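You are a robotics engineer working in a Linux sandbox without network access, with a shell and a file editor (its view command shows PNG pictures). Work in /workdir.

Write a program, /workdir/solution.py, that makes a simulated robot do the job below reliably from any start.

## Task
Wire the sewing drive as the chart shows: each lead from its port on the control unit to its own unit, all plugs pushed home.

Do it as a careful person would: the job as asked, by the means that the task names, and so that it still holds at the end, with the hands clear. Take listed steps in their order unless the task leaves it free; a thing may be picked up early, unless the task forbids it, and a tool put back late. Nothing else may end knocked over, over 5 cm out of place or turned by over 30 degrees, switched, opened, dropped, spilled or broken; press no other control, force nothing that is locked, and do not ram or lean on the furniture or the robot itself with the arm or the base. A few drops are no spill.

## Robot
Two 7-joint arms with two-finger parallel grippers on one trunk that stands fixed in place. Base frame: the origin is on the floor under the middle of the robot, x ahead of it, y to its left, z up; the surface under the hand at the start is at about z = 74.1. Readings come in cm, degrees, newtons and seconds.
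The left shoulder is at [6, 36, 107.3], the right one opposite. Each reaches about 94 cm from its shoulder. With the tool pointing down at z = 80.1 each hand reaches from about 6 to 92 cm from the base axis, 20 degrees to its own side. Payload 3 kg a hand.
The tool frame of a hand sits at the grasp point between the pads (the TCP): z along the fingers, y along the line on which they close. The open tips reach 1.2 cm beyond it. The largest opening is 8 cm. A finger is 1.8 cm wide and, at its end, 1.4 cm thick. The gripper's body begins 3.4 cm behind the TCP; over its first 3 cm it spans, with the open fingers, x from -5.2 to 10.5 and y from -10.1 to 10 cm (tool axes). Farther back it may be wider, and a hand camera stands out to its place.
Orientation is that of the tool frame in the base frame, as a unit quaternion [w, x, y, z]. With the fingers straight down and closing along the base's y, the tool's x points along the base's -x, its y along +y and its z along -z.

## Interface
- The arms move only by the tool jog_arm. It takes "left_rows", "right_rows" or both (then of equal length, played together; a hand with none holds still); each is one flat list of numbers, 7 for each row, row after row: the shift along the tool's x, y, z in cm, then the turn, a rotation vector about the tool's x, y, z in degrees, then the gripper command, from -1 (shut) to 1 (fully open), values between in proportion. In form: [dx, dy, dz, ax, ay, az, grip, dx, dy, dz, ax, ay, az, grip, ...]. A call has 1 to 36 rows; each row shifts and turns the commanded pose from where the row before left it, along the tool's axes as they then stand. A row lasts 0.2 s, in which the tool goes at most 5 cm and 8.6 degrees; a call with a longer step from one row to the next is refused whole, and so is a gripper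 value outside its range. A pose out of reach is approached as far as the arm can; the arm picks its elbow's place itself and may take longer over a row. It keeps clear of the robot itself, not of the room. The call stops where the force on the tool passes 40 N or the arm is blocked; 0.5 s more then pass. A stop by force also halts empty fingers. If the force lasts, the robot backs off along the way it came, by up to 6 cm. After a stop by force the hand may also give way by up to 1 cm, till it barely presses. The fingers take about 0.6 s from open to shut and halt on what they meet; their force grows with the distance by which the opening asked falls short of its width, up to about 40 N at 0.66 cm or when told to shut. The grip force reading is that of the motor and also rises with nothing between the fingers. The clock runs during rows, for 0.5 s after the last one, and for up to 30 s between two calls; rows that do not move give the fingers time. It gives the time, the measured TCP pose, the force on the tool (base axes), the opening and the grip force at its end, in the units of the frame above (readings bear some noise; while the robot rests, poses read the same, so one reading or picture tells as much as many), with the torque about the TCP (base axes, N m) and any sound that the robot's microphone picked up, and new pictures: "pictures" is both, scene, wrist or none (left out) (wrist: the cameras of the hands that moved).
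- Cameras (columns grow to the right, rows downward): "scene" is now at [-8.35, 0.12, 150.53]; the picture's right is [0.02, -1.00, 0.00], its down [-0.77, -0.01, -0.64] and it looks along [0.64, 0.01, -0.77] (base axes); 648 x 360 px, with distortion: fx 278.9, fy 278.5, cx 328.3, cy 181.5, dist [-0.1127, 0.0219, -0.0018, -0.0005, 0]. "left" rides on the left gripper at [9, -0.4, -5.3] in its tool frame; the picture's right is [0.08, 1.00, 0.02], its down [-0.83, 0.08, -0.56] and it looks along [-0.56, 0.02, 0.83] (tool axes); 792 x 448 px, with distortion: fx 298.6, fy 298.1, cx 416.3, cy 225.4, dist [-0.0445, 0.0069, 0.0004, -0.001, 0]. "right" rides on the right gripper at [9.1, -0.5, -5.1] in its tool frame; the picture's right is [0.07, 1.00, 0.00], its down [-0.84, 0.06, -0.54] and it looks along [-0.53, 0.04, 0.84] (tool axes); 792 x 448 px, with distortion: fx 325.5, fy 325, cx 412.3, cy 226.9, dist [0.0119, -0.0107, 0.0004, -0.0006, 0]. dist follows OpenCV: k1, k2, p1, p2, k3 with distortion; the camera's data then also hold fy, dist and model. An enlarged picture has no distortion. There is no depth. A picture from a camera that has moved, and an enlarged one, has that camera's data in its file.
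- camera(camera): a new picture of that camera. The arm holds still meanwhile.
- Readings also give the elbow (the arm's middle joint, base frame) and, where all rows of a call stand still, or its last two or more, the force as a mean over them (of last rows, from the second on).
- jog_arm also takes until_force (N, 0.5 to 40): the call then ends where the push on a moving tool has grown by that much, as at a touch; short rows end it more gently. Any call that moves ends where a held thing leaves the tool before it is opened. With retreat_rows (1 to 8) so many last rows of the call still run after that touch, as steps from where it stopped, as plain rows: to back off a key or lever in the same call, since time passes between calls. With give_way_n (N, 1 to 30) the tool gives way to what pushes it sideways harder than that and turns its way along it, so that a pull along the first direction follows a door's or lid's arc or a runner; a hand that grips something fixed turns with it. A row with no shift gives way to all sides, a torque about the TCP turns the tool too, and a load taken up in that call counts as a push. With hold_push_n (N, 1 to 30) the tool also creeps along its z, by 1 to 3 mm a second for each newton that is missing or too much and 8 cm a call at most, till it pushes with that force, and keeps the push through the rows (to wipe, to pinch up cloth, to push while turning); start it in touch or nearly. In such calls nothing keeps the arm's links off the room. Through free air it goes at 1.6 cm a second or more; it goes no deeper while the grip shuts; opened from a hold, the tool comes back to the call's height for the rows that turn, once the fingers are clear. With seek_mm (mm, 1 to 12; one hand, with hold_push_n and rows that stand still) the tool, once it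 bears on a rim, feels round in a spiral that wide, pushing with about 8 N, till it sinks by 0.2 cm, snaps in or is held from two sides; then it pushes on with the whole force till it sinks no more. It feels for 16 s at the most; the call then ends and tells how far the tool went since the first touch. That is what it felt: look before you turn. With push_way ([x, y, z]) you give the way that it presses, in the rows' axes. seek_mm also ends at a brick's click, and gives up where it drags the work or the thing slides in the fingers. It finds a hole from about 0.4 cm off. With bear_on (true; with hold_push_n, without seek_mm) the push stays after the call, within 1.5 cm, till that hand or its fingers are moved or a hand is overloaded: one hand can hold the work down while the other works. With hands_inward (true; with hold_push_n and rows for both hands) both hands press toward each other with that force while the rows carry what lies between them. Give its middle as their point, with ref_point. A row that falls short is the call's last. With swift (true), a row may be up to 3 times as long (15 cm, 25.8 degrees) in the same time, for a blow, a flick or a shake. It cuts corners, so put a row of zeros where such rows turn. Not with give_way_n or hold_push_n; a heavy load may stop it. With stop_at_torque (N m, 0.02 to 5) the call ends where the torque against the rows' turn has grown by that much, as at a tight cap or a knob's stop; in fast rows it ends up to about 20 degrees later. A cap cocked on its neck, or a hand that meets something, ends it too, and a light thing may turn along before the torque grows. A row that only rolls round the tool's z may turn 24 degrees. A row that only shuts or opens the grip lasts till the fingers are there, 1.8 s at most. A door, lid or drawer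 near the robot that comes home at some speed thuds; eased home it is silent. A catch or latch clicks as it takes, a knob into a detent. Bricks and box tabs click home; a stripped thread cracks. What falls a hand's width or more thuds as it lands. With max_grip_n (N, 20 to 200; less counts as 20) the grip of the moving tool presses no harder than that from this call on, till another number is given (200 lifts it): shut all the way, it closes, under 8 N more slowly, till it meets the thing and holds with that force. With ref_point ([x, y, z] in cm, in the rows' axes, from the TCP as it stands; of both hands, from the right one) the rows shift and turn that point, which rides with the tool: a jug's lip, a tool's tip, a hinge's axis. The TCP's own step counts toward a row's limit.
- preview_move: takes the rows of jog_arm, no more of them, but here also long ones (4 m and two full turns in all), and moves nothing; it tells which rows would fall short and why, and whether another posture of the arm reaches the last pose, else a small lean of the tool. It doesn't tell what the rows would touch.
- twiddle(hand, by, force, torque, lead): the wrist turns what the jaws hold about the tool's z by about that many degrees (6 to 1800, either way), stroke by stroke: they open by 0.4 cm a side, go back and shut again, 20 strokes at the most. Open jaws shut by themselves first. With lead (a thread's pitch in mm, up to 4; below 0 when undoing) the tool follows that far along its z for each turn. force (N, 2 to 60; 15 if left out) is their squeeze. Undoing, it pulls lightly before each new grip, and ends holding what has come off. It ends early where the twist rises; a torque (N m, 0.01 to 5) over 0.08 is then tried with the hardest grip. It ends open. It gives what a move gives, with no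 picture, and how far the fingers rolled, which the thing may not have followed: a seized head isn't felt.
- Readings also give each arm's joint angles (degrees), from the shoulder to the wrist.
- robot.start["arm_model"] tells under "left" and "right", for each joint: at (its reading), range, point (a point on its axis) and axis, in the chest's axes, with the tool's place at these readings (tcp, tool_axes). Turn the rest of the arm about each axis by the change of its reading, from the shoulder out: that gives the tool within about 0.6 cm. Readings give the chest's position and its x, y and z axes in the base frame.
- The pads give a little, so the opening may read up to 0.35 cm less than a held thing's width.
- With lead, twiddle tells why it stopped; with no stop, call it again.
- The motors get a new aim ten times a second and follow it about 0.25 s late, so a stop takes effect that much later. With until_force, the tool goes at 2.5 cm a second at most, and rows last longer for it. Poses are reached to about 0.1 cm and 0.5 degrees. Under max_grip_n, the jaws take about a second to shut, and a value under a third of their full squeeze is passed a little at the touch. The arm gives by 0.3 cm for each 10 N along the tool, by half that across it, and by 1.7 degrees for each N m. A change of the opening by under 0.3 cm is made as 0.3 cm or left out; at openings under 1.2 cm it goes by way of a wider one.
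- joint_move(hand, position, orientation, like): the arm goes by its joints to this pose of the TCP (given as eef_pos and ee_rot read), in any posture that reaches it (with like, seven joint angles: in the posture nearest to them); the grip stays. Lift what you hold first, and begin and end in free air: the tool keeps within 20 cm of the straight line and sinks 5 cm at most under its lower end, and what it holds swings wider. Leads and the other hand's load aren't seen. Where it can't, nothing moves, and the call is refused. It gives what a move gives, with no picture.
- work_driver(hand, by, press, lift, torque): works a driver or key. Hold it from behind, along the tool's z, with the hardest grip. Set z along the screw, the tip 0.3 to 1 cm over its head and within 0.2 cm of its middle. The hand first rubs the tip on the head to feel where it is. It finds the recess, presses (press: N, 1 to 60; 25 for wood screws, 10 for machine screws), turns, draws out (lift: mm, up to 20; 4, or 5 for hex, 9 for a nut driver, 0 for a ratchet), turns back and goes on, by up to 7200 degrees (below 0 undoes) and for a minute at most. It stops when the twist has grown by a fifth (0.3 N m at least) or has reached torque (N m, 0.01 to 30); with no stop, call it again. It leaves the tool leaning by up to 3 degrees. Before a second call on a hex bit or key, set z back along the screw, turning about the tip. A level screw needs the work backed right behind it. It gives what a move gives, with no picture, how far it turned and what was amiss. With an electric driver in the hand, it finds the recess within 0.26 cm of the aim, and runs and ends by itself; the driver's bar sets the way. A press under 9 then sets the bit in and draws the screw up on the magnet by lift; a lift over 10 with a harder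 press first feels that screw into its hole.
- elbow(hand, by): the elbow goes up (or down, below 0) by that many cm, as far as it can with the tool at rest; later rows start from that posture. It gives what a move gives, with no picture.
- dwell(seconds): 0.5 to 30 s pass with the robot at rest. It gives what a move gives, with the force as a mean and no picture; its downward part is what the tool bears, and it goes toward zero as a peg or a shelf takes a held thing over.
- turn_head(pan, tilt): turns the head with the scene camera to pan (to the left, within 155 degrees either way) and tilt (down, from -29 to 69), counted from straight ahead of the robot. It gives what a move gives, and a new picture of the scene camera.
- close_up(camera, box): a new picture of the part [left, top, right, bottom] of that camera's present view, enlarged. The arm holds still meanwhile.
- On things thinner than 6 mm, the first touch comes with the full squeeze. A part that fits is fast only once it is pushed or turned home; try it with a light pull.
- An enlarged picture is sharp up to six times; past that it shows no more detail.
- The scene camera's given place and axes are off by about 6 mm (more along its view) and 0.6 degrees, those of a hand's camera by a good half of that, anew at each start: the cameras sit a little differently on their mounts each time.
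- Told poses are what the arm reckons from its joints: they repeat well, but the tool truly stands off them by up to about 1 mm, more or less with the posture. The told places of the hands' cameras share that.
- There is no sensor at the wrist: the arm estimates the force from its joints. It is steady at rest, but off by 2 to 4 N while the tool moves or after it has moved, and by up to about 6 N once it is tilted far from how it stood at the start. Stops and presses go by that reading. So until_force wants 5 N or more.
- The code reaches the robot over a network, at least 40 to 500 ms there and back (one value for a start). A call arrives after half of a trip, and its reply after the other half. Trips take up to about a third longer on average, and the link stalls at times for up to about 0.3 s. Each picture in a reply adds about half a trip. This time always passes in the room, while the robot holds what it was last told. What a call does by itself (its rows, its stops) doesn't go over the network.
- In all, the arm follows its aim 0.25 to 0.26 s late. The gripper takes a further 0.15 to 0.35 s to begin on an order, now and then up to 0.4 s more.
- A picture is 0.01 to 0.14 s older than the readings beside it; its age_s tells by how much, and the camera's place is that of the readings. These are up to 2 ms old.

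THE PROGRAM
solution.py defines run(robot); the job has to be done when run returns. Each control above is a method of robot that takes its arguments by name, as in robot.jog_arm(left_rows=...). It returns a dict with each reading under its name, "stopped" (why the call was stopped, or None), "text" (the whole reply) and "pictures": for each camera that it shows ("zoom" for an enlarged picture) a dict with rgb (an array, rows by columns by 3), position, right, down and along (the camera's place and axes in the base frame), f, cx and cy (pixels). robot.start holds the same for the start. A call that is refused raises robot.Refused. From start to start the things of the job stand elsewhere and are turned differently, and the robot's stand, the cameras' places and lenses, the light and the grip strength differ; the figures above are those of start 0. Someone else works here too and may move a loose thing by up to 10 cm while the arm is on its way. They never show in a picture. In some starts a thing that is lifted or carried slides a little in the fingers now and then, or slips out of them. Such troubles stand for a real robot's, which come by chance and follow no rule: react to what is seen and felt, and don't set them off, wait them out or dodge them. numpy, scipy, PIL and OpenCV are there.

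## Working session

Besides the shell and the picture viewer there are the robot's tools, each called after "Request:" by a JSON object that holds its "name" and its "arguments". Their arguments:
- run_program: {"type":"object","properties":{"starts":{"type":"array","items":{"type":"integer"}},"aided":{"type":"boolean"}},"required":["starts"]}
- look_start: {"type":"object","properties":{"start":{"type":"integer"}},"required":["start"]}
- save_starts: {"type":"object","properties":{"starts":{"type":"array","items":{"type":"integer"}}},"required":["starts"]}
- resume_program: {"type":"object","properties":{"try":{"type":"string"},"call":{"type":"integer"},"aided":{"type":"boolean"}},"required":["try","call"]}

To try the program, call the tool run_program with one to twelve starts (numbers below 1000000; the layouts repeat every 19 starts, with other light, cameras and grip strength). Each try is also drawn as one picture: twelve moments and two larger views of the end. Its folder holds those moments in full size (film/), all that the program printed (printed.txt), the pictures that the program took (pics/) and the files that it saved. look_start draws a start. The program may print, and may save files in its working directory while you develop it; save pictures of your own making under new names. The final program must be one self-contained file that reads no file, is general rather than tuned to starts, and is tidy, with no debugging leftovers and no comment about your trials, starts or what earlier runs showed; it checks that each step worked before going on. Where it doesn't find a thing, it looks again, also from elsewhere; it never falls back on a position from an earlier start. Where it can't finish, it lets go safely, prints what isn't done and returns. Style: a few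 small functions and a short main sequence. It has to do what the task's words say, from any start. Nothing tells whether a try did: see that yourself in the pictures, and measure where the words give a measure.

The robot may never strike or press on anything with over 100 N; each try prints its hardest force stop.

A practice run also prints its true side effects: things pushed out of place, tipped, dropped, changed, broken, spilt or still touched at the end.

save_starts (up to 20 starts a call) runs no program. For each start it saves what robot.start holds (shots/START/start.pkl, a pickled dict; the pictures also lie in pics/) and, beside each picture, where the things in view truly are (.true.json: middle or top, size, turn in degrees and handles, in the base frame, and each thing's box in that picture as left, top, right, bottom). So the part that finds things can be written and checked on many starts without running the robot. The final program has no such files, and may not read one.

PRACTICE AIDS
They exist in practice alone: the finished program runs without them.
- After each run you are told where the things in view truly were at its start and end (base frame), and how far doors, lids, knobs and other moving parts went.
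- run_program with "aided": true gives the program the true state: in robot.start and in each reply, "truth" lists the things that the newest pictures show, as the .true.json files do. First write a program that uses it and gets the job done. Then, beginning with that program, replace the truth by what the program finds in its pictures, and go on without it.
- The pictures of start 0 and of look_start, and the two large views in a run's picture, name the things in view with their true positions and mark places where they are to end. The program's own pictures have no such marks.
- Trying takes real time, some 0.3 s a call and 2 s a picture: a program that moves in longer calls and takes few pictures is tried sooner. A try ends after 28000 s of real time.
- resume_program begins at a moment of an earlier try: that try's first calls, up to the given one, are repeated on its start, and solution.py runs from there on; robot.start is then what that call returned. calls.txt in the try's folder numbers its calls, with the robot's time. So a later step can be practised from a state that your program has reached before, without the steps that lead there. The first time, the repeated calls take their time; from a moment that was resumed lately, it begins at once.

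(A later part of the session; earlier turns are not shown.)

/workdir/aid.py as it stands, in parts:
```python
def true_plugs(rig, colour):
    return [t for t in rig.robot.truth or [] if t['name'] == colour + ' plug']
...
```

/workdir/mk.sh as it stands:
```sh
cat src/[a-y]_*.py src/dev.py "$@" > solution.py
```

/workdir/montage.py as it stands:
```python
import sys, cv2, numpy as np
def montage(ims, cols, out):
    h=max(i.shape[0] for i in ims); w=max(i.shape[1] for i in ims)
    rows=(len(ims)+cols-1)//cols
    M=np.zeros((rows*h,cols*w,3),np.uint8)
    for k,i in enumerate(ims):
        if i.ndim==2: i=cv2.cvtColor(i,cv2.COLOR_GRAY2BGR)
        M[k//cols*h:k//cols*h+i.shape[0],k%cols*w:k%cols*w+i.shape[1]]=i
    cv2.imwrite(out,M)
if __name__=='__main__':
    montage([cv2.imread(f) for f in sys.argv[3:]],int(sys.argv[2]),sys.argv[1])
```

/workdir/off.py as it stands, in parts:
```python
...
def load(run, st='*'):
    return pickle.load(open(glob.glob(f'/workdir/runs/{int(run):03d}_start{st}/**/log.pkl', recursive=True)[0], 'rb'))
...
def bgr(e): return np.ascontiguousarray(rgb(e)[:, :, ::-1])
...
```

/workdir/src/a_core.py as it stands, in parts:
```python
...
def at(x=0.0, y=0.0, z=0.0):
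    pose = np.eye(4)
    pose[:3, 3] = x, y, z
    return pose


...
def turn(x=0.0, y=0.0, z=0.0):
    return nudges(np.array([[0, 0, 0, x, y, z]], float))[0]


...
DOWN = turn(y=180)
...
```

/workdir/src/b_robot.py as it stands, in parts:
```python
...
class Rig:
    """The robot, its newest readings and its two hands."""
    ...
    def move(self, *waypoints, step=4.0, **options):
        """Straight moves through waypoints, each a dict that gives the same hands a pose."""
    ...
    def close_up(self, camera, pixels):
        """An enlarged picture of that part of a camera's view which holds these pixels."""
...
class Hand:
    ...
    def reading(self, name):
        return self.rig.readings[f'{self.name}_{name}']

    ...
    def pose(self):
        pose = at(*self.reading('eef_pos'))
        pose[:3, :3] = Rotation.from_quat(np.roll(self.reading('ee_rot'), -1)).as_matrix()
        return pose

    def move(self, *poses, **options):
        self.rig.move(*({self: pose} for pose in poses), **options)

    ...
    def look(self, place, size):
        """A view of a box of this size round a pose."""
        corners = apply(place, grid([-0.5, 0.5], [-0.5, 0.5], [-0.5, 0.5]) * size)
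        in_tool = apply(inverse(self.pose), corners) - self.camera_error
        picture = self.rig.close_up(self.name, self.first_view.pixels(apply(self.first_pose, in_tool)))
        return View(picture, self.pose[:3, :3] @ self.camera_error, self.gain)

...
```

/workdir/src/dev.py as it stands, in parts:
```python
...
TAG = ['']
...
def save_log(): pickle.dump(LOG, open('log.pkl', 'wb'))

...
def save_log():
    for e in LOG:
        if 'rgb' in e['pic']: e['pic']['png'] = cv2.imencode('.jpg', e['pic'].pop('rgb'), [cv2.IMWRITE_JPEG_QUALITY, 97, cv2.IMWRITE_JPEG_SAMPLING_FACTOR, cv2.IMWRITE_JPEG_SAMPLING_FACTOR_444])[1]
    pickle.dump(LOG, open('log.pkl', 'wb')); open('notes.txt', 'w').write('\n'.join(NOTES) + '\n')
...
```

View /workdir/v/a.png

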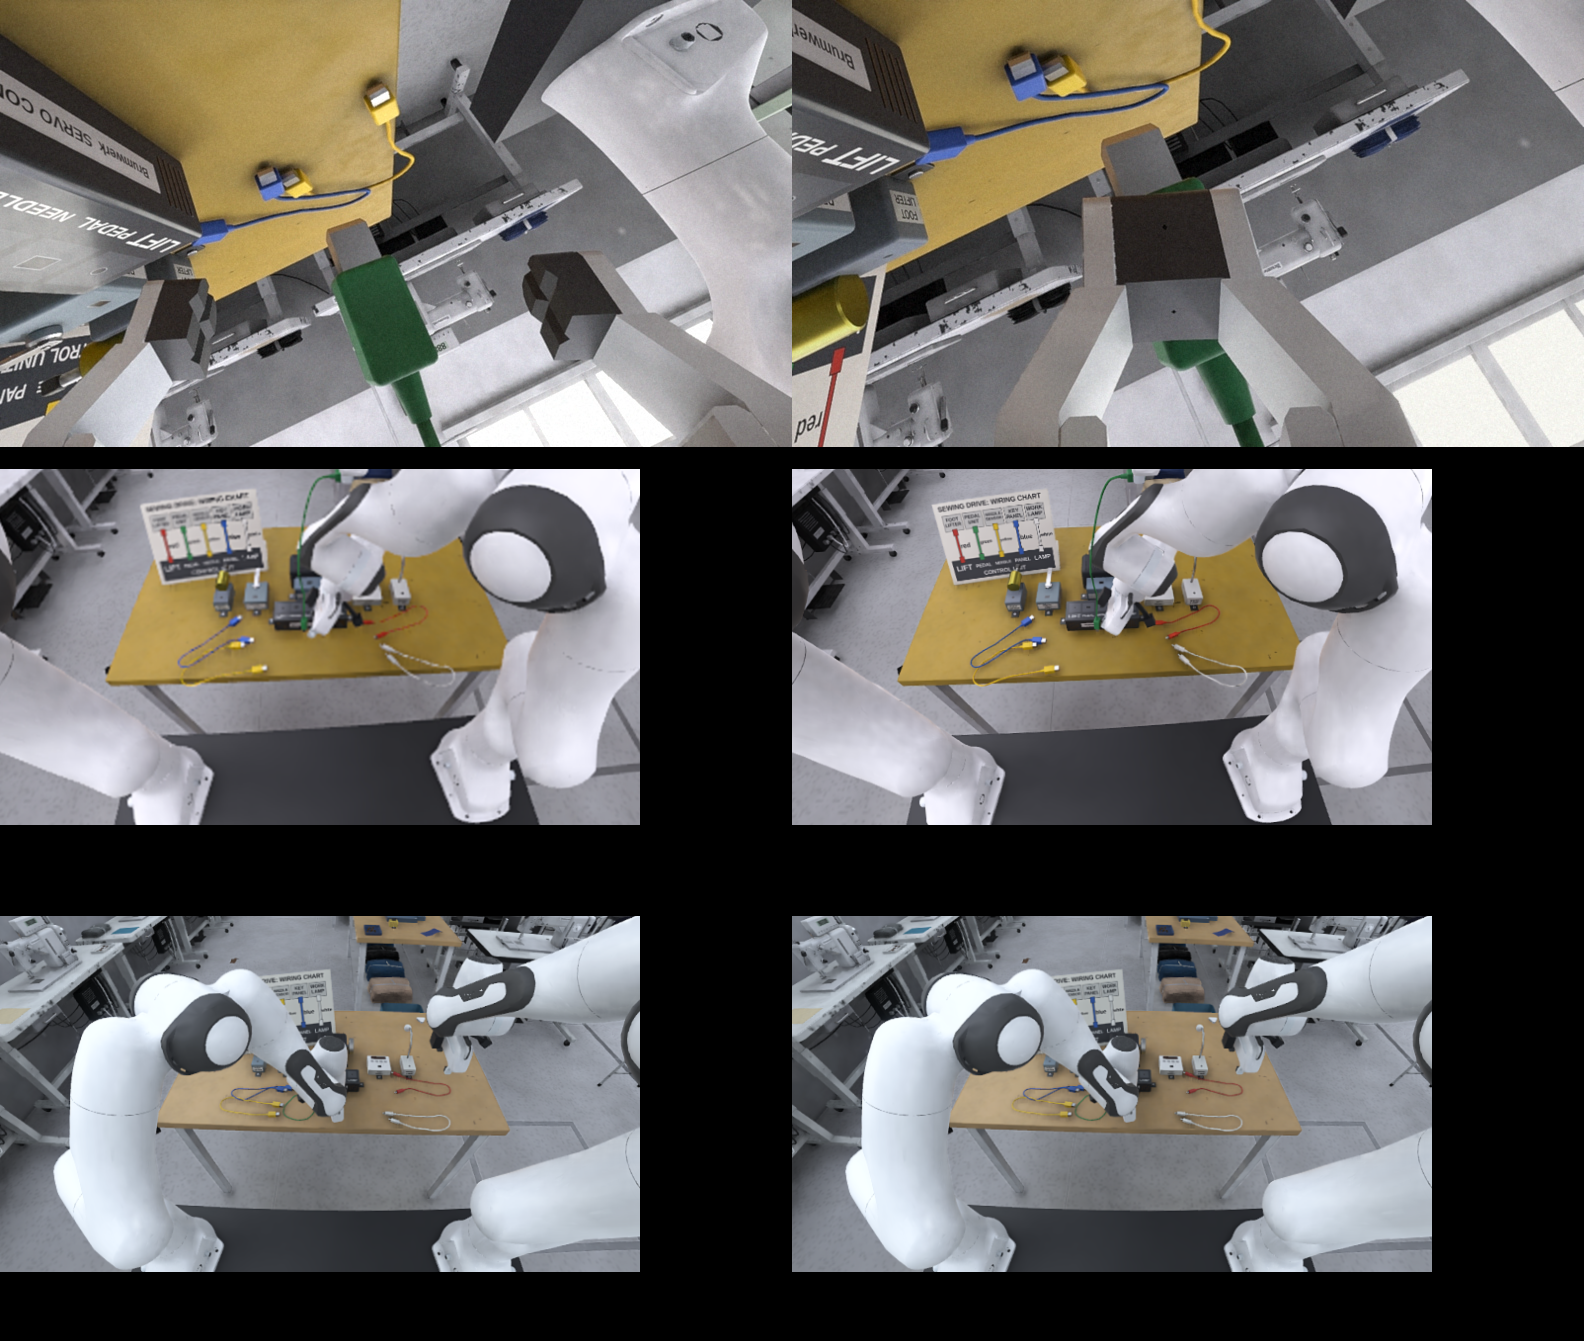

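```bash
cd /workdir && tail -3 runs/015_start0/calls.txt; sed -n 22,30p runs/015_start17/calls.txt; cat > e5.py <<'E'
def run(robot):
    class P: pass
    for c in ('left', 'right', 'scene'): robot.start.setdefault('pictures', {})[c] = robot.camera(camera=c)['pictures'][c]
    rig = Rig(robot); L, R = rig.hands
    if L.pose[2, 3] < 100:
        L.opening = L.reading('grip_width'); print(L.pose.round(2), L.opening)
        try: L.move(L.pose @ at(z=8), step=.3, until_force=12)
        except Setback as e: print(e)
        print(L.pose[:3, 3], L.reading('wrist_force'), L.reading('torque')); TAG[0] = 'x'; L.look(L.pose, (6, 12, 4))
        R.move(at(55, -22, 84) @ turn(z=90) @ turn(y=-35) @ DOWN); R.look(L.pose, (4, 24, 8))
    else:
        L.opening = 0
        def low():
            robot_ = rig.robot; robot_.close_up(camera='right', box=[0, 0, 792, 448]); return np.array(min(true_plugs(rig, 'green'), key=lambda t: t['centre'][2])['centre'])
        c = at(40, .5, 86.9) @ turn(z=90); G = at(-0.4, 0, 0.6) @ turn(y=-30) @ DOWN
        for y in (-9, -3, -2.2, 0, 2.2, 3, 9):
            R.move(c @ at(-3, y, 0) @ G); R.move(c @ at(0, y, 0) @ G, step=.25); p = low()
            print(y, (p - c[:3, 3]).round(1)); TAG[0] = 'x'; L.look(R.pose @ at(-3, 0, -5), (8, 12, 8))
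            R.move(c @ at(-3, y, 0) @ G, step=.25)
    save_log()
E
./mk.sh aid.py e5.py
```

```text
10 14.0 s jog_arm
11 14.1 s close_up
12 15.9 s jog_arm
22 34.0 s close_up
23 34.1 s close_up
24 34.3 s close_up
25 34.5 s close_up
26 35.7 s jog_arm
27 35.8 s close_up
28 37.7 s jog_arm
29 37.7 s close_up
30 39.0 s jog_arm
```

Request:
{"name": "resume_program", "arguments": {"try": "015_start0", "call": 11, "aided": true}}

```text
start 0: the program ran to its end; ended at 23 s after 7 calls; force stops 0; side effects: the hand isn't clear of drive green lead b; picture: runs/016_start0/film.png
truly, at the start (base frame, cm): red lead middle [61.5, -37.4, 74.4]; red plug middle [59.1, -26.1, 74.8], turned 21.0 degrees; red plug middle [67.7, -26.3, 74.8], turned -31.0 degrees; green lead middle [52.0, 8.7, 74.4]; green plug middle [52.1, -1.3, 74.8], turned 2.0 degrees; green plug middle [55.4, -2.3, 74.8], turned 7.0 degrees; yellow lead middle [51.7, 30.4, 74.5]; yellow plug middle [48.1, 19.1, 74.8], turned 2.0 degrees; yellow plug middle [52.3, 18.1, 74.8], turned -8.0 degrees; blue lead middle [58.7, 27.2, 74.6]; blue plug middle [59.5, 17.5, 74.8], turned -14.0 degrees; blue plug middle [60.2, 14.5, 74.8], turned -14.0 degrees; white lead middle [45.7, -33.0, 74.4]; white plug middle [45.7, -22.3, 74.8], turned -24.0 degrees; white plug middle [48.8, -20.7, 74.8], turned -6.0 degrees; wiring chart middle [92.4, 19.0, 87.2], turned -78.0 degrees
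truly, at the end (base frame, cm): red lead middle [61.5, -37.4, 74.4]; red plug middle [59.1, -26.1, 74.8], turned 21.0 degrees; red plug middle [67.7, -26.3, 74.8], turned -31.0 degrees; green lead middle [52.1, 8.7, 74.4]; green plug middle [52.1, -1.3, 74.8], turned 2.0 degrees; green plug middle [55.6, -2.4, 74.8], turned 9.0 degrees; yellow lead middle [51.7, 30.4, 74.5]; yellow plug middle [48.1, 19.1, 74.8], turned 2.0 degrees; yellow plug middle [52.3, 18.1, 74.8], turned -8.0 degrees; blue lead middle [58.7, 27.2, 74.6]; blue plug middle [59.5, 17.5, 74.8], turned -14.0 degrees; blue plug middle [60.2, 14.5, 74.8], turned -14.0 degrees; white lead middle [45.7, -33.0, 74.4]; white plug middle [45.7, -22.3, 74.8], turned -24.0 degrees; white plug middle [48.8, -20.7, 74.8], turned -6.0 degrees; wiring chart middle [92.4, 19.0, 87.2], turned -78.0 degrees
[[-0.24  0.97  0.07 51.54]
 [ 0.97  0.24  0.01 -0.74]
 [-0.01  0.07 -1.   83.72]
 [ 0.    0.    0.    1.  ]] 3.01
stopped in row 27 (left hand): the force on the tool changed by as much as was asked; the commanded pose now lies on the row's line, as far along as the tool got
[51.96 -0.71 76.17] [-1.6, -0.7, 1.9] [0.05, -0.1, 0.08]
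```

Request:
{"name": "resume_program", "arguments": {"try": "015_start17", "call": 24, "aided": true}}

```text
start 17: the program ran to its end; ended at 87 s after 38 calls; force stops 0; side effects: drive green lead a is still touched; picture: runs/017_start17/film.png
truly, at the start (base frame, cm): red lead middle [49.7, -29.1, 74.8]; red plug middle [43.3, -19.9, 75.3], turned 22.0 degrees; red plug middle [48.5, -16.2, 75.3], turned -4.0 degrees; green lead middle [41.3, -1.0, 74.8]; green plug middle [36.5, -12.6, 75.3], turned -23.0 degrees; green plug middle [40.7, -12.8, 75.3], turned 0.0 degrees; yellow lead middle [35.2, 31.5, 74.8]; yellow plug middle [33.9, 16.7, 75.3], turned 7.0 degrees; yellow plug middle [42.4, 23.7, 75.3], turned 4.0 degrees; blue lead middle [42.1, 33.2, 75.1]; blue plug middle [44.2, 21.1, 75.3], turned -10.0 degrees; blue plug middle [51.8, 25.2, 75.3], turned 41.0 degrees; white lead middle [30.8, -31.5, 74.1]; white plug middle [34.6, -21.8, 75.2], turned -53.0 degrees; white plug middle [38.5, -21.1, 75.2], turned -33.0 degrees; wiring chart middle [82.0, 36.0, 86.8], turned -84.0 degrees
truly, at the end (base frame, cm): red lead middle [49.7, -29.1, 74.8]; red plug middle [43.3, -19.9, 75.3], turned 22.0 degrees; red plug middle [48.5, -16.2, 75.3], turned -4.0 degrees; green lead middle [39.3, 0.1, 108.6]; green plug middle [39.6, -6.3, 126.5], turned -1.0 degrees; green plug middle [40.1, 0.5, 86.9], turned 174.0 degrees; yellow lead middle [35.2, 31.5, 74.8]; yellow plug middle [33.9, 16.7, 75.3], turned 7.0 degrees; yellow plug middle [42.4, 23.7, 75.3], turned 4.0 degrees; blue lead middle [42.1, 33.2, 75.1]; blue plug middle [44.2, 21.1, 75.3], turned -10.0 degrees; blue plug middle [51.8, 25.2, 75.3],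 turned 41.0 degrees; white lead middle [30.8, -31.5, 74.1]; white plug middle [34.6, -21.8, 75.2], turned -53.0 degrees; white plug middle [38.5, -21.1, 75.2], turned -33.0 degrees
-9 [-0.6  0.5  0.2]
-3 [-0.9  3.3  0.9]
-2.2 [-1.   3.1  1. ]
0 [0.3 2.2 0.5]
2.2 [0.3 0.  0. ]
3 [-0.2  0.1  0. ]
9 [0.1 0.  0. ]
```

```bash
cd /workdir && python3 -c "
from off import *
L=load(16,0); M=load(17,17)
montage([bgr(e) for e in L+[M[0],M[1],M[3],M[4]]],2,'v/a.png')
"
```

```text
(no output)
```

View /workdir/v/a.png

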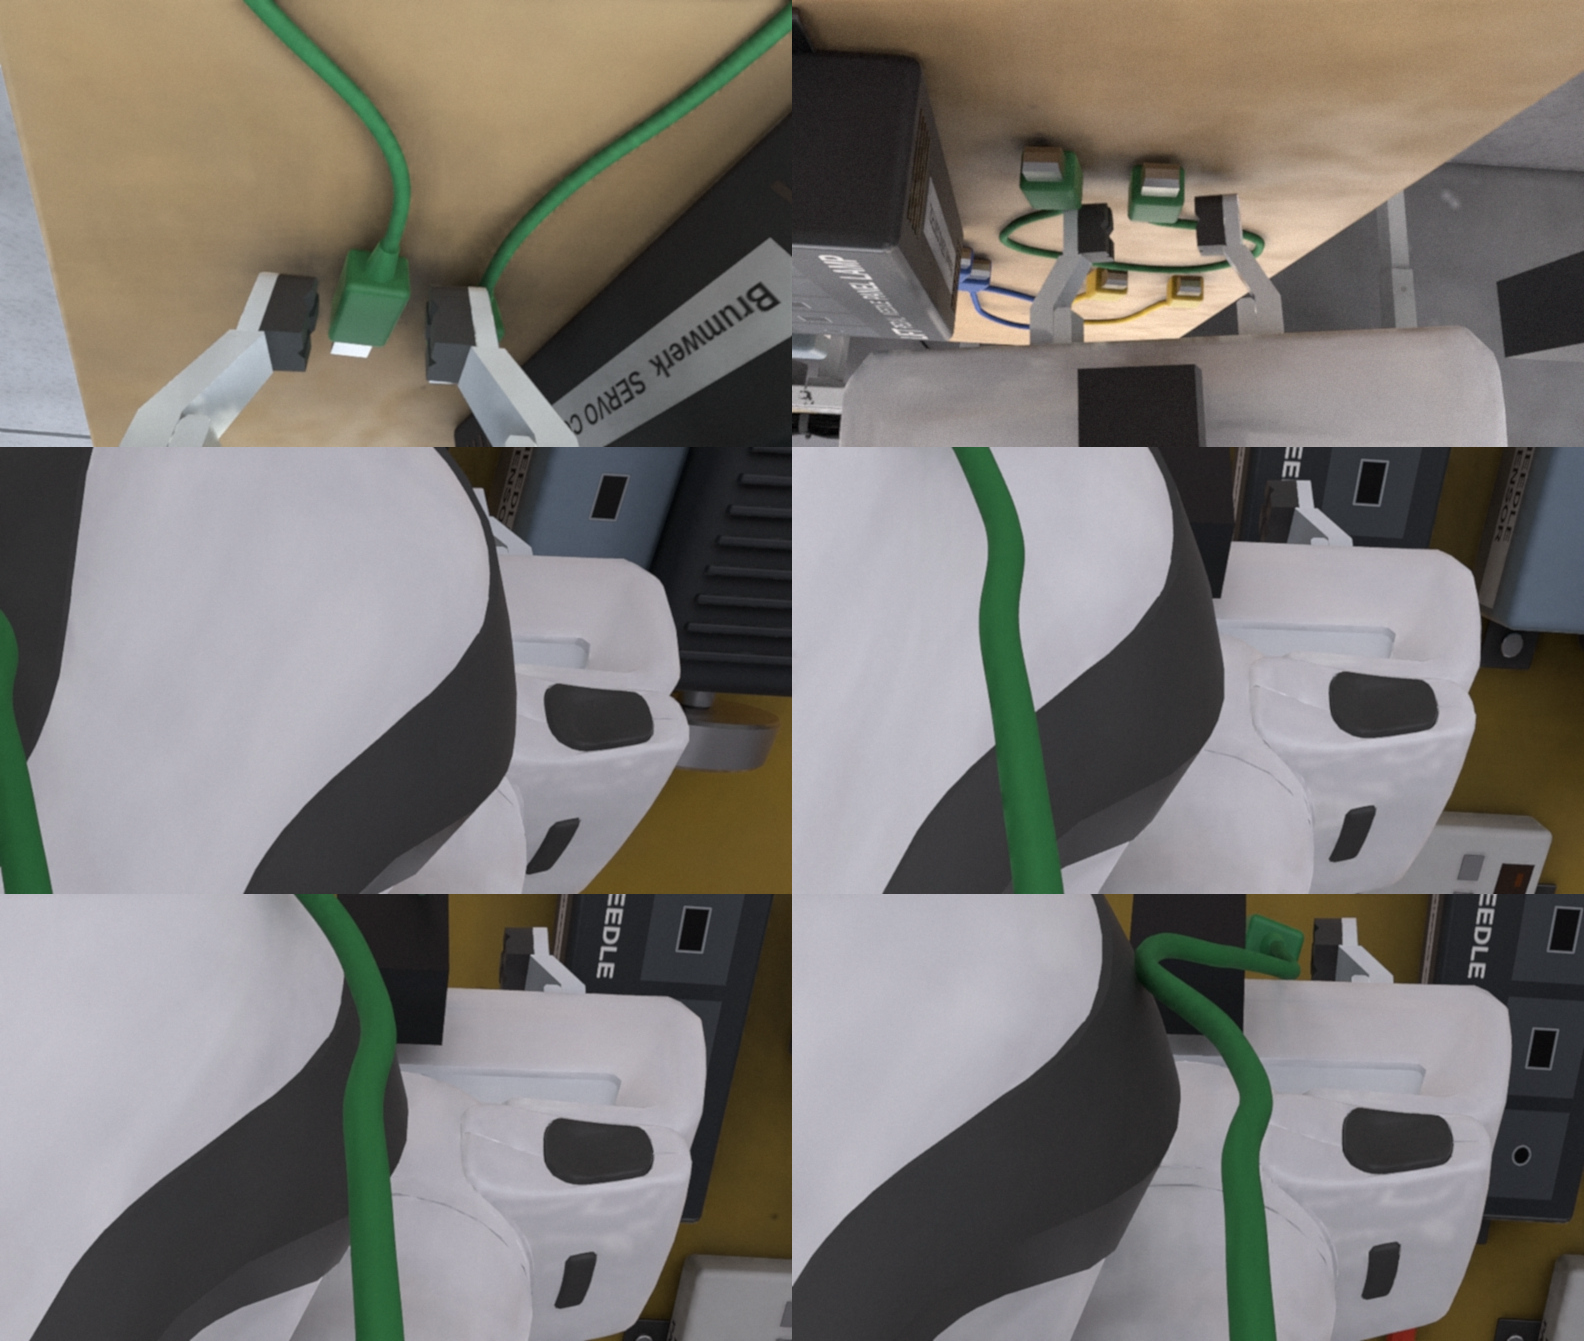

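```bash
cd /workdir && ls && wc -l src/* && cat src/a_core.py src/b_robot.py
```

```text
aid.py
base.py
bk.py
e1.py
e2.py
e3.py
e4.py
e5.py
frames.pkl
kin.py
lg.py
mk.sh
montage.py
off.py
pics
runs
shots
show.py
solution.py
src
start0
t_box.py
t_cal.py
t_cast.py
t_layout.py
t_room.py
t_sock.py
v
  145 src/a_core.py
   88 src/b_robot.py
   34 src/c_bench.py
   53 src/d_socket.py
   54 src/dev.py
   35 src/g_pick.py
  409 total
"""Wires the sewing drive as its chart shows."""
import copy
import itertools

import cv2
import numpy as np
from scipy.spatial.transform import Rotation

inverse, norm = np.linalg.inv, np.linalg.norm
RANDOM = np.random.default_rng(0)


class Setback(Exception):
    """A step did not work."""


# Geometry. Poses are 4 x 4 matrices, in cm.

def at(x=0.0, y=0.0, z=0.0):
    pose = np.eye(4)
    pose[:3, 3] = x, y, z
    return pose


def nudges(steps):
    """Poses from rows of a shift and a rotation vector in degrees."""
    poses = np.tile(np.eye(4), (len(steps), 1, 1))
    poses[:, :3, 3] = steps[:, :3]
    poses[:, :3, :3] = Rotation.from_rotvec(steps[:, 3:], degrees=True).as_matrix()
    return poses


def turn(x=0.0, y=0.0, z=0.0):
    return nudges(np.array([[0, 0, 0, x, y, z]], float))[0]


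def apply(pose, points):
    return np.asarray(points) @ np.swapaxes(pose[..., :3, :3], -1, -2) + pose[..., None, :3, 3]


def heading(vector):
    return np.degrees(np.arctan2(vector[1], vector[0]))


def grid(*axes):
    return np.array(list(itertools.product(*axes)), float)


def prism(section, bottom, top, spacing=0.3):
    """Points on the edges of a prism along z: each with its edge's direction and the normals of the two faces there."""
    up, edges = np.array([0, 0, 1.0]), []
    corners = np.c_[section, np.zeros(len(section))]
    for a, b, c in zip(corners, np.roll(corners, -1, 0), np.roll(corners, -2, 0)):
        face, following = np.cross(b - a, up), np.cross(c - b, up)
        edges += [(b + bottom * up, b + top * up, face, following),
                  (a + top * up, b + top * up, up, face), (a + bottom * up, b + bottom * up, face, -up)]
    return outline(edges, spacing)


def outline(edges, spacing):
    """Sample points on edges (from, to, normal of the face on the left, normal of the face on the right)."""
    return np.array([(a + (b - a) * (i + 0.5) / count, (b - a) / count, left, right)
                     for a, b, left, right in np.array(edges, float)
                     for count in [int(np.ceil(norm(b - a) / spacing))] for i in range(count)], np.float32)


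def ring(radius, corners):
    angles = (np.arange(corners) + 0.5) * 2 * np.pi / corners
    return radius * np.c_[np.cos(angles), np.sin(angles)]


def oblong(x, y):
    return np.array([(x, y), (-x, y), (-x, -y), (x, -y)]) / 2


DOWN = turn(y=180)


# Vision.

class View:
    """A picture with its camera, undistorted and white-balanced."""

    def __init__(self, picture, shift=0.0, gain=1.0):
        lens = np.array([[picture['f'], 0, picture['cx'] - 0.5],
                         [0, picture.get('fy', picture['f']), picture['cy'] - 0.5], [0, 0, 1]])
        rgb = cv2.undistort(np.asarray(picture['rgb']), lens, np.array(picture.get('dist', np.zeros(5)), float))
        self.rgb = cv2.GaussianBlur(np.float32(rgb * gain), (0, 0), 0.7) + 1
        self.eye = np.float32(picture['position'] + shift)
        self.matrix = np.float32(lens @ [picture['right'], picture['down'], picture['along']])

    def pixels(self, points):
        seen = (np.float32(points) - self.eye) @ self.matrix.T
        return seen[..., :2] / np.maximum(seen[..., 2:], 0.1)

    def ray(self, pixel):
        way = inverse(self.matrix) @ [*pixel, 1]
        return way / norm(way)

    def colours(self, points):
        """The colours at a table of points; not a number outside the picture."""
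        return cv2.remap(self.rgb, self.pixels(points), None, cv2.INTER_LINEAR, borderValue=[np.nan] * 3)

    def across(self, shape, poses, gap):
        """For each pose of a shape: the colours just inside and outside its silhouette, and each sample's share of it."""
        axes = np.float32(np.swapaxes(poses[:, :3, :3], 1, 2))
        points, along, left, right = (shape[:, i] @ axes for i in range(4))
        points += poses[:, None, :3, 3]
        rays = points - self.eye
        facing = np.float32((left * rays).sum(-1) < 0) - ((right * rays).sum(-1) < 0)
        outward = np.cross(rays, along) * facing[..., None]
        length = norm(outward, axis=-1) + 1e-6
        outward *= (gap * np.resize(np.float32([0.5, 1, 2]), len(shape)) / length)[..., None]
        return self.colours(points - outward), self.colours(points + outward), length / length.sum(1, keepdims=True)


def darker_inside(views, shape, poses, gap):
    """How much darker the pictures are just inside a shape's outline than outside it."""
    total = 1
    for view in views:
        inside, outside, share = view.across(shape, poses, gap)
        contrast = np.tanh(2 * np.log(outside.sum(-1) / inside.sum(-1)))
        total = total * np.nansum(share * contrast, 1).clip(0.01)
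    return total ** (1 / len(views))


def search(score, seeds, spread, gaps, rounds=12):
    """The best pose near the seeds, and its score: random trials round the best so far, ever finer."""
    pool = np.reshape(seeds, (-1, 4, 4))
    for gap, size in zip(np.geomspace(*gaps, rounds), np.geomspace(1, 0.04, rounds)):
        if len(pool) > 12:
            pool = pool[np.argsort(-score(pool, gap))[:12]]
        steps = RANDOM.normal(size=(240, 6)) * spread * size * (RANDOM.random((240, 6)) < 0.7)
        pool = np.concatenate([pool, RANDOM.choice(pool, 240) @ nudges(steps)])
    scores = score(pool, gaps[1])
    return pool[scores.argmax()], scores.max()


def pad_borders():
    """Where the dark pads meet the light fingers of the wide open hand, in the tool frame."""
    edges = []
    for side in (1, -1):
        for ends in ([(0.87, 4.95, 0.85), (0.87, 4.95, -0.5)], [(0.8, 4.83, -0.55), (-0.7, 4.83, -0.55)]):
            edges.append((*(np.array(ends) * [1, side, 1])[::-side], (1, 0, 0), (0, 0, 0)))
    return outline(edges, 0.08)


# The robot.

class Rig:
    """The robot, its newest readings and its two hands."""

    def __init__(self, robot):
        self.robot, self.readings = robot, robot.start
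        self.hands = Hand(self, 'left', 1), Hand(self, 'right', -1)

    def other(self, hand):
        return self.hands[hand is self.hands[0]]

    def jog(self, rows, **options):
        """Plays rows for one hand or both."""
        for first in range(0, len(next(iter(rows.values()))), 36):
            part = {f'{hand.name}_rows': np.ravel(own[first:first + 36]).tolist() for hand, own in rows.items()}
            self.readings = self.robot.jog_arm(**part, **options)
            if self.readings['stopped']:
                raise Setback(self.readings['stopped'])

    def move(self, *waypoints, step=4.0, **options):
        """Straight moves through waypoints, each a dict that gives the same hands a pose."""
        poses = {hand: hand.pose for hand in waypoints[0]}
        rows = {hand: [] for hand in poses}
        for goals in waypoints:
            changes = {hand: inverse(poses[hand]) @ goals[hand] for hand in poses}
            turns = {hand: Rotation.from_matrix(changes[hand][:3, :3]).as_rotvec(degrees=True) for hand in poses}
            count = 1 + int(max(max(norm(changes[hand][:3, 3]) / step, norm(turns[hand]) / 8) for hand in poses))
            for hand, i in itertools.product(poses, range(count)):
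                shift = (turn(*-turns[hand] * i / count) @ changes[hand])[:3, 3] / count
                rows[hand].append([*shift, *turns[hand] / count, hand.opening / 4 - 1])
            poses = goals
        self.jog(rows, **options)

    def close_up(self, camera, pixels):
        """An enlarged picture of that part of a camera's view which holds these pixels."""
        size = np.array(self.robot.start['pictures'][camera]['rgb'].shape[1::-1])
        half = size * np.clip((np.ptp(pixels, axis=0) / size).max(), 1 / 6, 1) / 2
        middle = np.clip((pixels.min(0) + pixels.max(0)) / 2, half, size - half)
        box = np.rint([*middle - half, *middle + half]).astype(int).tolist()
        return self.robot.close_up(camera=camera, box=box)['pictures']['zoom']


class Hand:
    """One arm with its gripper and camera."""

    def __init__(self, rig, name, side):
        self.rig, self.name, self.side = rig, name, side
        self.opening, self.plug = 8.0, None
        self.first_view, self.first_pose = View(rig.robot.start['pictures'][name]), self.pose
        self.camera_error, self.gain = np.zeros(3), 1.0

    def reading(self, name):
        return self.rig.readings[f'{self.name}_{name}']

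    @property
    def pose(self):
        pose = at(*self.reading('eef_pos'))
        pose[:3, :3] = Rotation.from_quat(np.roll(self.reading('ee_rot'), -1)).as_matrix()
        return pose

    def move(self, *poses, **options):
        self.rig.move(*({self: pose} for pose in poses), **options)

    def set_opening(self, opening):
        self.opening = opening
        self.rig.jog({self: [[0.0] * 6 + [opening / 4 - 1]]})

    def look(self, place, size):
        """A view of a box of this size round a pose."""
        corners = apply(place, grid([-0.5, 0.5], [-0.5, 0.5], [-0.5, 0.5]) * size)
        in_tool = apply(inverse(self.pose), corners) - self.camera_error
        picture = self.rig.close_up(self.name, self.first_view.pixels(apply(self.first_pose, in_tool)))
        return View(picture, self.pose[:3, :3] @ self.camera_error, self.gain)

    def calibrate(self):
        """Corrects the camera's told place and its colour cast by the look of the hand's own fingers."""
        view, borders, span = self.look(self.pose, (3, 14, 3)), pad_borders(), np.linspace(-1.4, 1.4, 15)
        seeds = self.pose @ nudges(grid(span, span, span, [0], [0], [0]))
        seen, score = search(lambda poses, gap: darker_inside([view], borders, poses, gap),
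                             seeds, (0.15, 0.15, 0.15, 0, 0, 0), (0.15, 0.02))
        if score < 0.45:
            raise Setback(f'the {self.name} camera does not show its fingers')
        self.camera_error = self.camera_error + (inverse(seen) @ self.pose)[:3, 3]
        grey = np.nanmedian(view.colours(apply(seen, grid([0.87], [-5.2, 5.2], [-0.2, 0.2, 0.6]))[None])[0], 0)
        self.gain = self.gain * grey.mean() / grey
```

```bash
cd /workdir && cat src/c_bench.py src/d_socket.py src/g_pick.py src/dev.py mk.sh
```

```text
# The drive. Its frame lies on the table under the control unit's middle port, x away from the robot.

# Blocks as x, y, depth, width, height: control unit, needle sensor, motor, foot lifter, pedal unit, key panel, lamp.
BLOCKS = [(-0.8, 0, 7, 20, 4.9), (9.3, 0, 4.8, 9, 5.9), (17, 0, 10, 11, 9.5), (8.3, 28.5, 7.6, 4.6, 4.5),
          (8.3, 17.5, 7.6, 6.4, 4), (8.3, -18.5, 8, 8.8, 3), (8.3, -30, 8, 4.8, 3.5)]
# What stands out from them: the lifter's cylinder, the pedal's lever, the lamp's neck, the motor's handwheel.
FITTINGS = [(12, 28.5, 6, 3.2, 7.6), (14, 17.5, 9, 2.2, 5), (12, -30, 4, 3, 19), (17, -7, 7, 3, 9)]
UNIT_SOCKETS = (6.4, 28.5, 4.5), (6.4, 17.5, 3.95), (9.6, 0, 5.95), (6.4, -18.5, 3.0), (6.4, -30, 3.5)
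PITCH = 3.8
TABLE_HEIGHT = 74.1


def find_drive(view):
    """The drive's rough frame: where its grey blocks fit best on the warm-coloured table."""
    ahead, aside = np.arange(-45, 55, 0.5), np.arange(-70, 70, 0.5)
    table = grid(ahead, aside, [0]).reshape(len(ahead), len(aside), 3)
    pattern = np.ones((84, 168), np.float32)
    for x, y, depth, width, height in BLOCKS:
        corners = grid([x - depth / 2, x + depth / 2], [y - width / 2, y + width / 2], [0, height])
        as_seen = corners[:, :2] + (corners[:, :2] + [70, 0]) * corners[:, 2:] / 72
        cv2.fillConvexPoly(pattern, cv2.convexHull(np.int32(np.rint(2 * as_seen[:, ::-1] + [84, 28]))), 0)
    fits = []
    for yaw in range(-24, 25, 2):
        frame = at(62, 0, TABLE_HEIGHT) @ turn(z=yaw)
        red, _, blue = np.moveaxis(view.colours(apply(frame, table)), -1, 0)
        warmth = np.nan_to_num((red - blue) / (red + blue + 20)).clip(0.03, 0.15)
        _, score, _, (column, row) = cv2.minMaxLoc(cv2.matchTemplate(warmth, pattern, cv2.TM_CCOEFF_NORMED))
        fits.append((score, frame @ at(*table[row + 28, column + 84])))
    score, frame = max(fits, key=lambda fit: fit[0])
    if score < 0.4:
        raise Setback('the drive is not in view')
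    return frame


def mouth(is_round, scale, aside=0.0):
    """The outline of a socket's mouth."""
    return prism(scale * ((ring(0.31, 16) if is_round else oblong(0.9, 1.25)) + (0, aside)), -0.001, 0, 0.12)


def hollows(view, place):
    """The view with only that left dark which a lighter rim the size of a socket encloses."""
    extent = np.ptp(view.pixels(apply(place, [(0.5, 0, 0), (-0.5, 0, 0), (0, 0.9, 0), (0, -0.9, 0)])), axis=0)
    view = copy.copy(view)
    view.rgb = view.rgb / cv2.morphologyEx(view.rgb, cv2.MORPH_CLOSE, np.ones(np.int32(extent[::-1].clip(3, 400)) | 1))
    return view


def find_socket(views, shape, guess, reach, twist=0):
    """The pose of a socket within reach of a guess."""
    views = [hollows(view, guess) for view in views]
    seeds = guess @ nudges(grid(*(np.linspace(-r, r, min(int(8 * r) | 1, 19)) for r in reach), [0], [0], [0]))
    socket, score = search(lambda poses, gap: darker_inside(views, shape, poses, gap),
                           seeds, (0.15, 0.15, 0.15, 0, 0, twist), (0.15, 0.025))
    note(f'socket {score:.2f}', (inverse(guess) @ socket)[:3, 3].round(2), round(heading((inverse(guess) @ socket)[:, 0]), 1))
    if score < 0.15:
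        raise Setback('a socket is not to be seen')
    return socket


class Drive:
    """Where the drive stands and how large its parts are, measured on the control unit's row of ports."""

    def __init__(self, hand, rough):
        views = []
        for aside in (7, -5):
            hand.move(rough @ at(-2, aside * hand.side, 20) @ DOWN)
            views.append(hand.look(rough @ at(z=5), (9, 23, 2)))
        middle_three = np.vstack([mouth(False, 1.03, aside)[::3] for aside in (-PITCH, 0, PITCH)])
        middle = find_socket(views, middle_three, rough @ at(z=5), (4, 3.5, 2), 3)
        left, right = (find_socket(views, mouth(True, 1.03), middle @ at(y=aside), (0.6, 1.2, 0.6))[:3, 3]
                       for aside in (7.8, -7.8))
        self.scale = norm(left - right) / (4 * PITCH)
        self.frame = at(*(left + right) / 2) @ turn(z=heading(left - right) - 90) @ at(z=-4.95 * self.scale)

    def port(self, slot):
        return self.frame @ at(0, (2 - slot) * PITCH * self.scale, 4.95 * self.scale)

    def unit_socket(self, slot):
        x, y, height = UNIT_SOCKETS[slot]
        return self.frame @ at(x, y, height * self.scale)

    def obstacles(self):
        """Its parts as boxes: pose and size."""
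        return [(self.frame @ at(x, y), self.scale * np.array([depth, width, 2 * height]))
                for x, y, depth, width, height in BLOCKS + FITTINGS]


# Picking a lead up.

def gripper_points(opening):
    """Points on those parts of a hand that can meet something below it, in the tool frame."""
    fingers = [(x, side * (opening / 2 + y), z) for x in (-0.8, 0, 0.8) for side in (-1, 1)
               for y, z in ((0, 1.2), (0.7, 1.2), (1.4, 1.2), (1.6, -0.6), (2.5, -2.4))]
    across = np.linspace(-10, 10, 15)
    return np.vstack([fingers, grid([-1.4, 1.4], across, [-3.4]), grid([-2.2, 2.2], across, [-4.3]),
                      grid([-5.2, -3.5], [-1.5, 1.5], [-4.5]), grid([9.3], [-1.5, 1.5], [-4.8]),
                      grid([7.3, 11.2], [-1.5, 1.5], [-6.5]), grid([-4.4, 4.4], [-4, 0, 4], [-10])])


def clearance(points, boxes):
    """For each set of points, the least distance to any of the boxes; below 0 inside one."""
    return np.min([(np.abs(apply(inverse(pose), points)) - np.divide(size, 2)).max(-1).min(-1) for pose, size in boxes], 0)


def plan_grips(plug, size, obstacles, others):
    """Ways to grip a lying plug from above, by its body or else by its sleeve: cost, tool pose and opening."""
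    leans = grid([0], [0], [-0.15, 0, 0.15, 0.3], [-12, -8, -4, 0, 4, 8, 12], [-30, -15, 0, 15, 30], [-24, -12, 0, 12, 24])
    grips = []
    for along, width, handicap in ((0, size[1], 0), (-0.8, size[1], 0.1), (0.8, size[1], 0.1), (1.1 * size[2], 0.4, 0.7)):
        spot, opening = apply(plug, [(0, 0, along)])[0], width + 1.3
        for flip in (0, 180):
            level = at(*spot) @ turn(z=heading(plug[:, 2]) + flip)
            poses = level @ nudges(leans) @ at(z=0.85) @ DOWN
            points = apply(poses, gripper_points(opening))
            bite = 1.23 - apply(inverse(poses) @ level, [(0, width / 2, 0), (0, -width / 2, 0)])[..., 2].max(1)
            shortfalls = [0.6 - clearance(points, obstacles), 0.3 - clearance(points, [(plug, size), *others]),
                          0.3 - (points[..., 2].min(1) - plug[2, 3] + size[0] / 2), 0.35 - bite]
            costs = handicap + 6 * (np.clip(shortfalls, 0, None) ** 2).sum(0) + np.abs(leans[:, 3:]) @ [0.008, 0.004, 0.008]
            grips.append((costs.min(), poses[costs.argmin()], opening))
    return grips


import pickle, time
LOG = []
TAG = ['']
_close_up = Rig.close_up
_look = Hand.look
class _Spy:
    def __init__(s, robot): s._r = robot; s.truth = robot.start.get('truth')
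    def __getattr__(s, k):
        a = getattr(s._r, k)
        if k != 'close_up': return a
        def f(**kw):
            r = a(**kw); s.truth = r.get('truth'); return r
        return f
_init = Rig.__init__
def _rig_init(self, robot): _init(self, _Spy(robot))
Rig.__init__ = _rig_init
def _cu(self, camera, pixels):
    import sys
    pic = _close_up(self, camera, pixels)
    names, f = [], sys._getframe(1)
    colour = None
    while f:
        names.append(f.f_code.co_name)
        if colour is None and 'lead' in f.f_locals: colour = getattr(f.f_locals['lead'], 'colour', None)
        f = f.f_back
    names = [n for n in names if not n.startswith(('_', '<', 'look'))]
    LOG.append(dict(pic=dict(pic), cam=camera, tag=TAG[0] or names[0], colour=colour, shift=0.0, gain=1.0, time=self.readings['time'],
                    poses={h.name: h.pose for h in self.hands}, width={h.name: h.reading('grip_width') for h in self.hands},
                    truth=[t for t in self.robot.truth or [] if 'plug' in t['name']]))
    return pic
Rig.close_up = _cu
def _lk(self, place, size):
    v = _look(self, place, size)
    LOG[-1].update(shift=self.pose[:3, :3] @ self.camera_error, gain=self.gain, place=place)
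    v.index = len(LOG) - 1
    return v
Hand.look = _lk
def save_log(): pickle.dump(LOG, open('log.pkl', 'wb'))

RIG = []
NOTES = []
def note(*a):
    NOTES.append(f"{RIG[0].readings['time'] if RIG else 0:6.1f} " + ' '.join(str(x) for x in a))
_init2 = Rig.__init__
def _rig_init2(self, robot): _init2(self, robot); RIG.append(self)
Rig.__init__ = _rig_init2
def save_log():
    for e in LOG:
        if 'rgb' in e['pic']: e['pic']['png'] = cv2.imencode('.jpg', e['pic'].pop('rgb'), [cv2.IMWRITE_JPEG_QUALITY, 97, cv2.IMWRITE_JPEG_SAMPLING_FACTOR, cv2.IMWRITE_JPEG_SAMPLING_FACTOR_444])[1]
    pickle.dump(LOG, open('log.pkl', 'wb')); open('notes.txt', 'w').write('\n'.join(NOTES) + '\n')
def joints(*hs): note('   joints', *[np.round(h.reading('joint angles')).astype(int).tolist() for h in hs])
np.set_printoptions(suppress=True, linewidth=200)
cat src/[a-y]_*.py src/dev.py "$@" > solution.py
```

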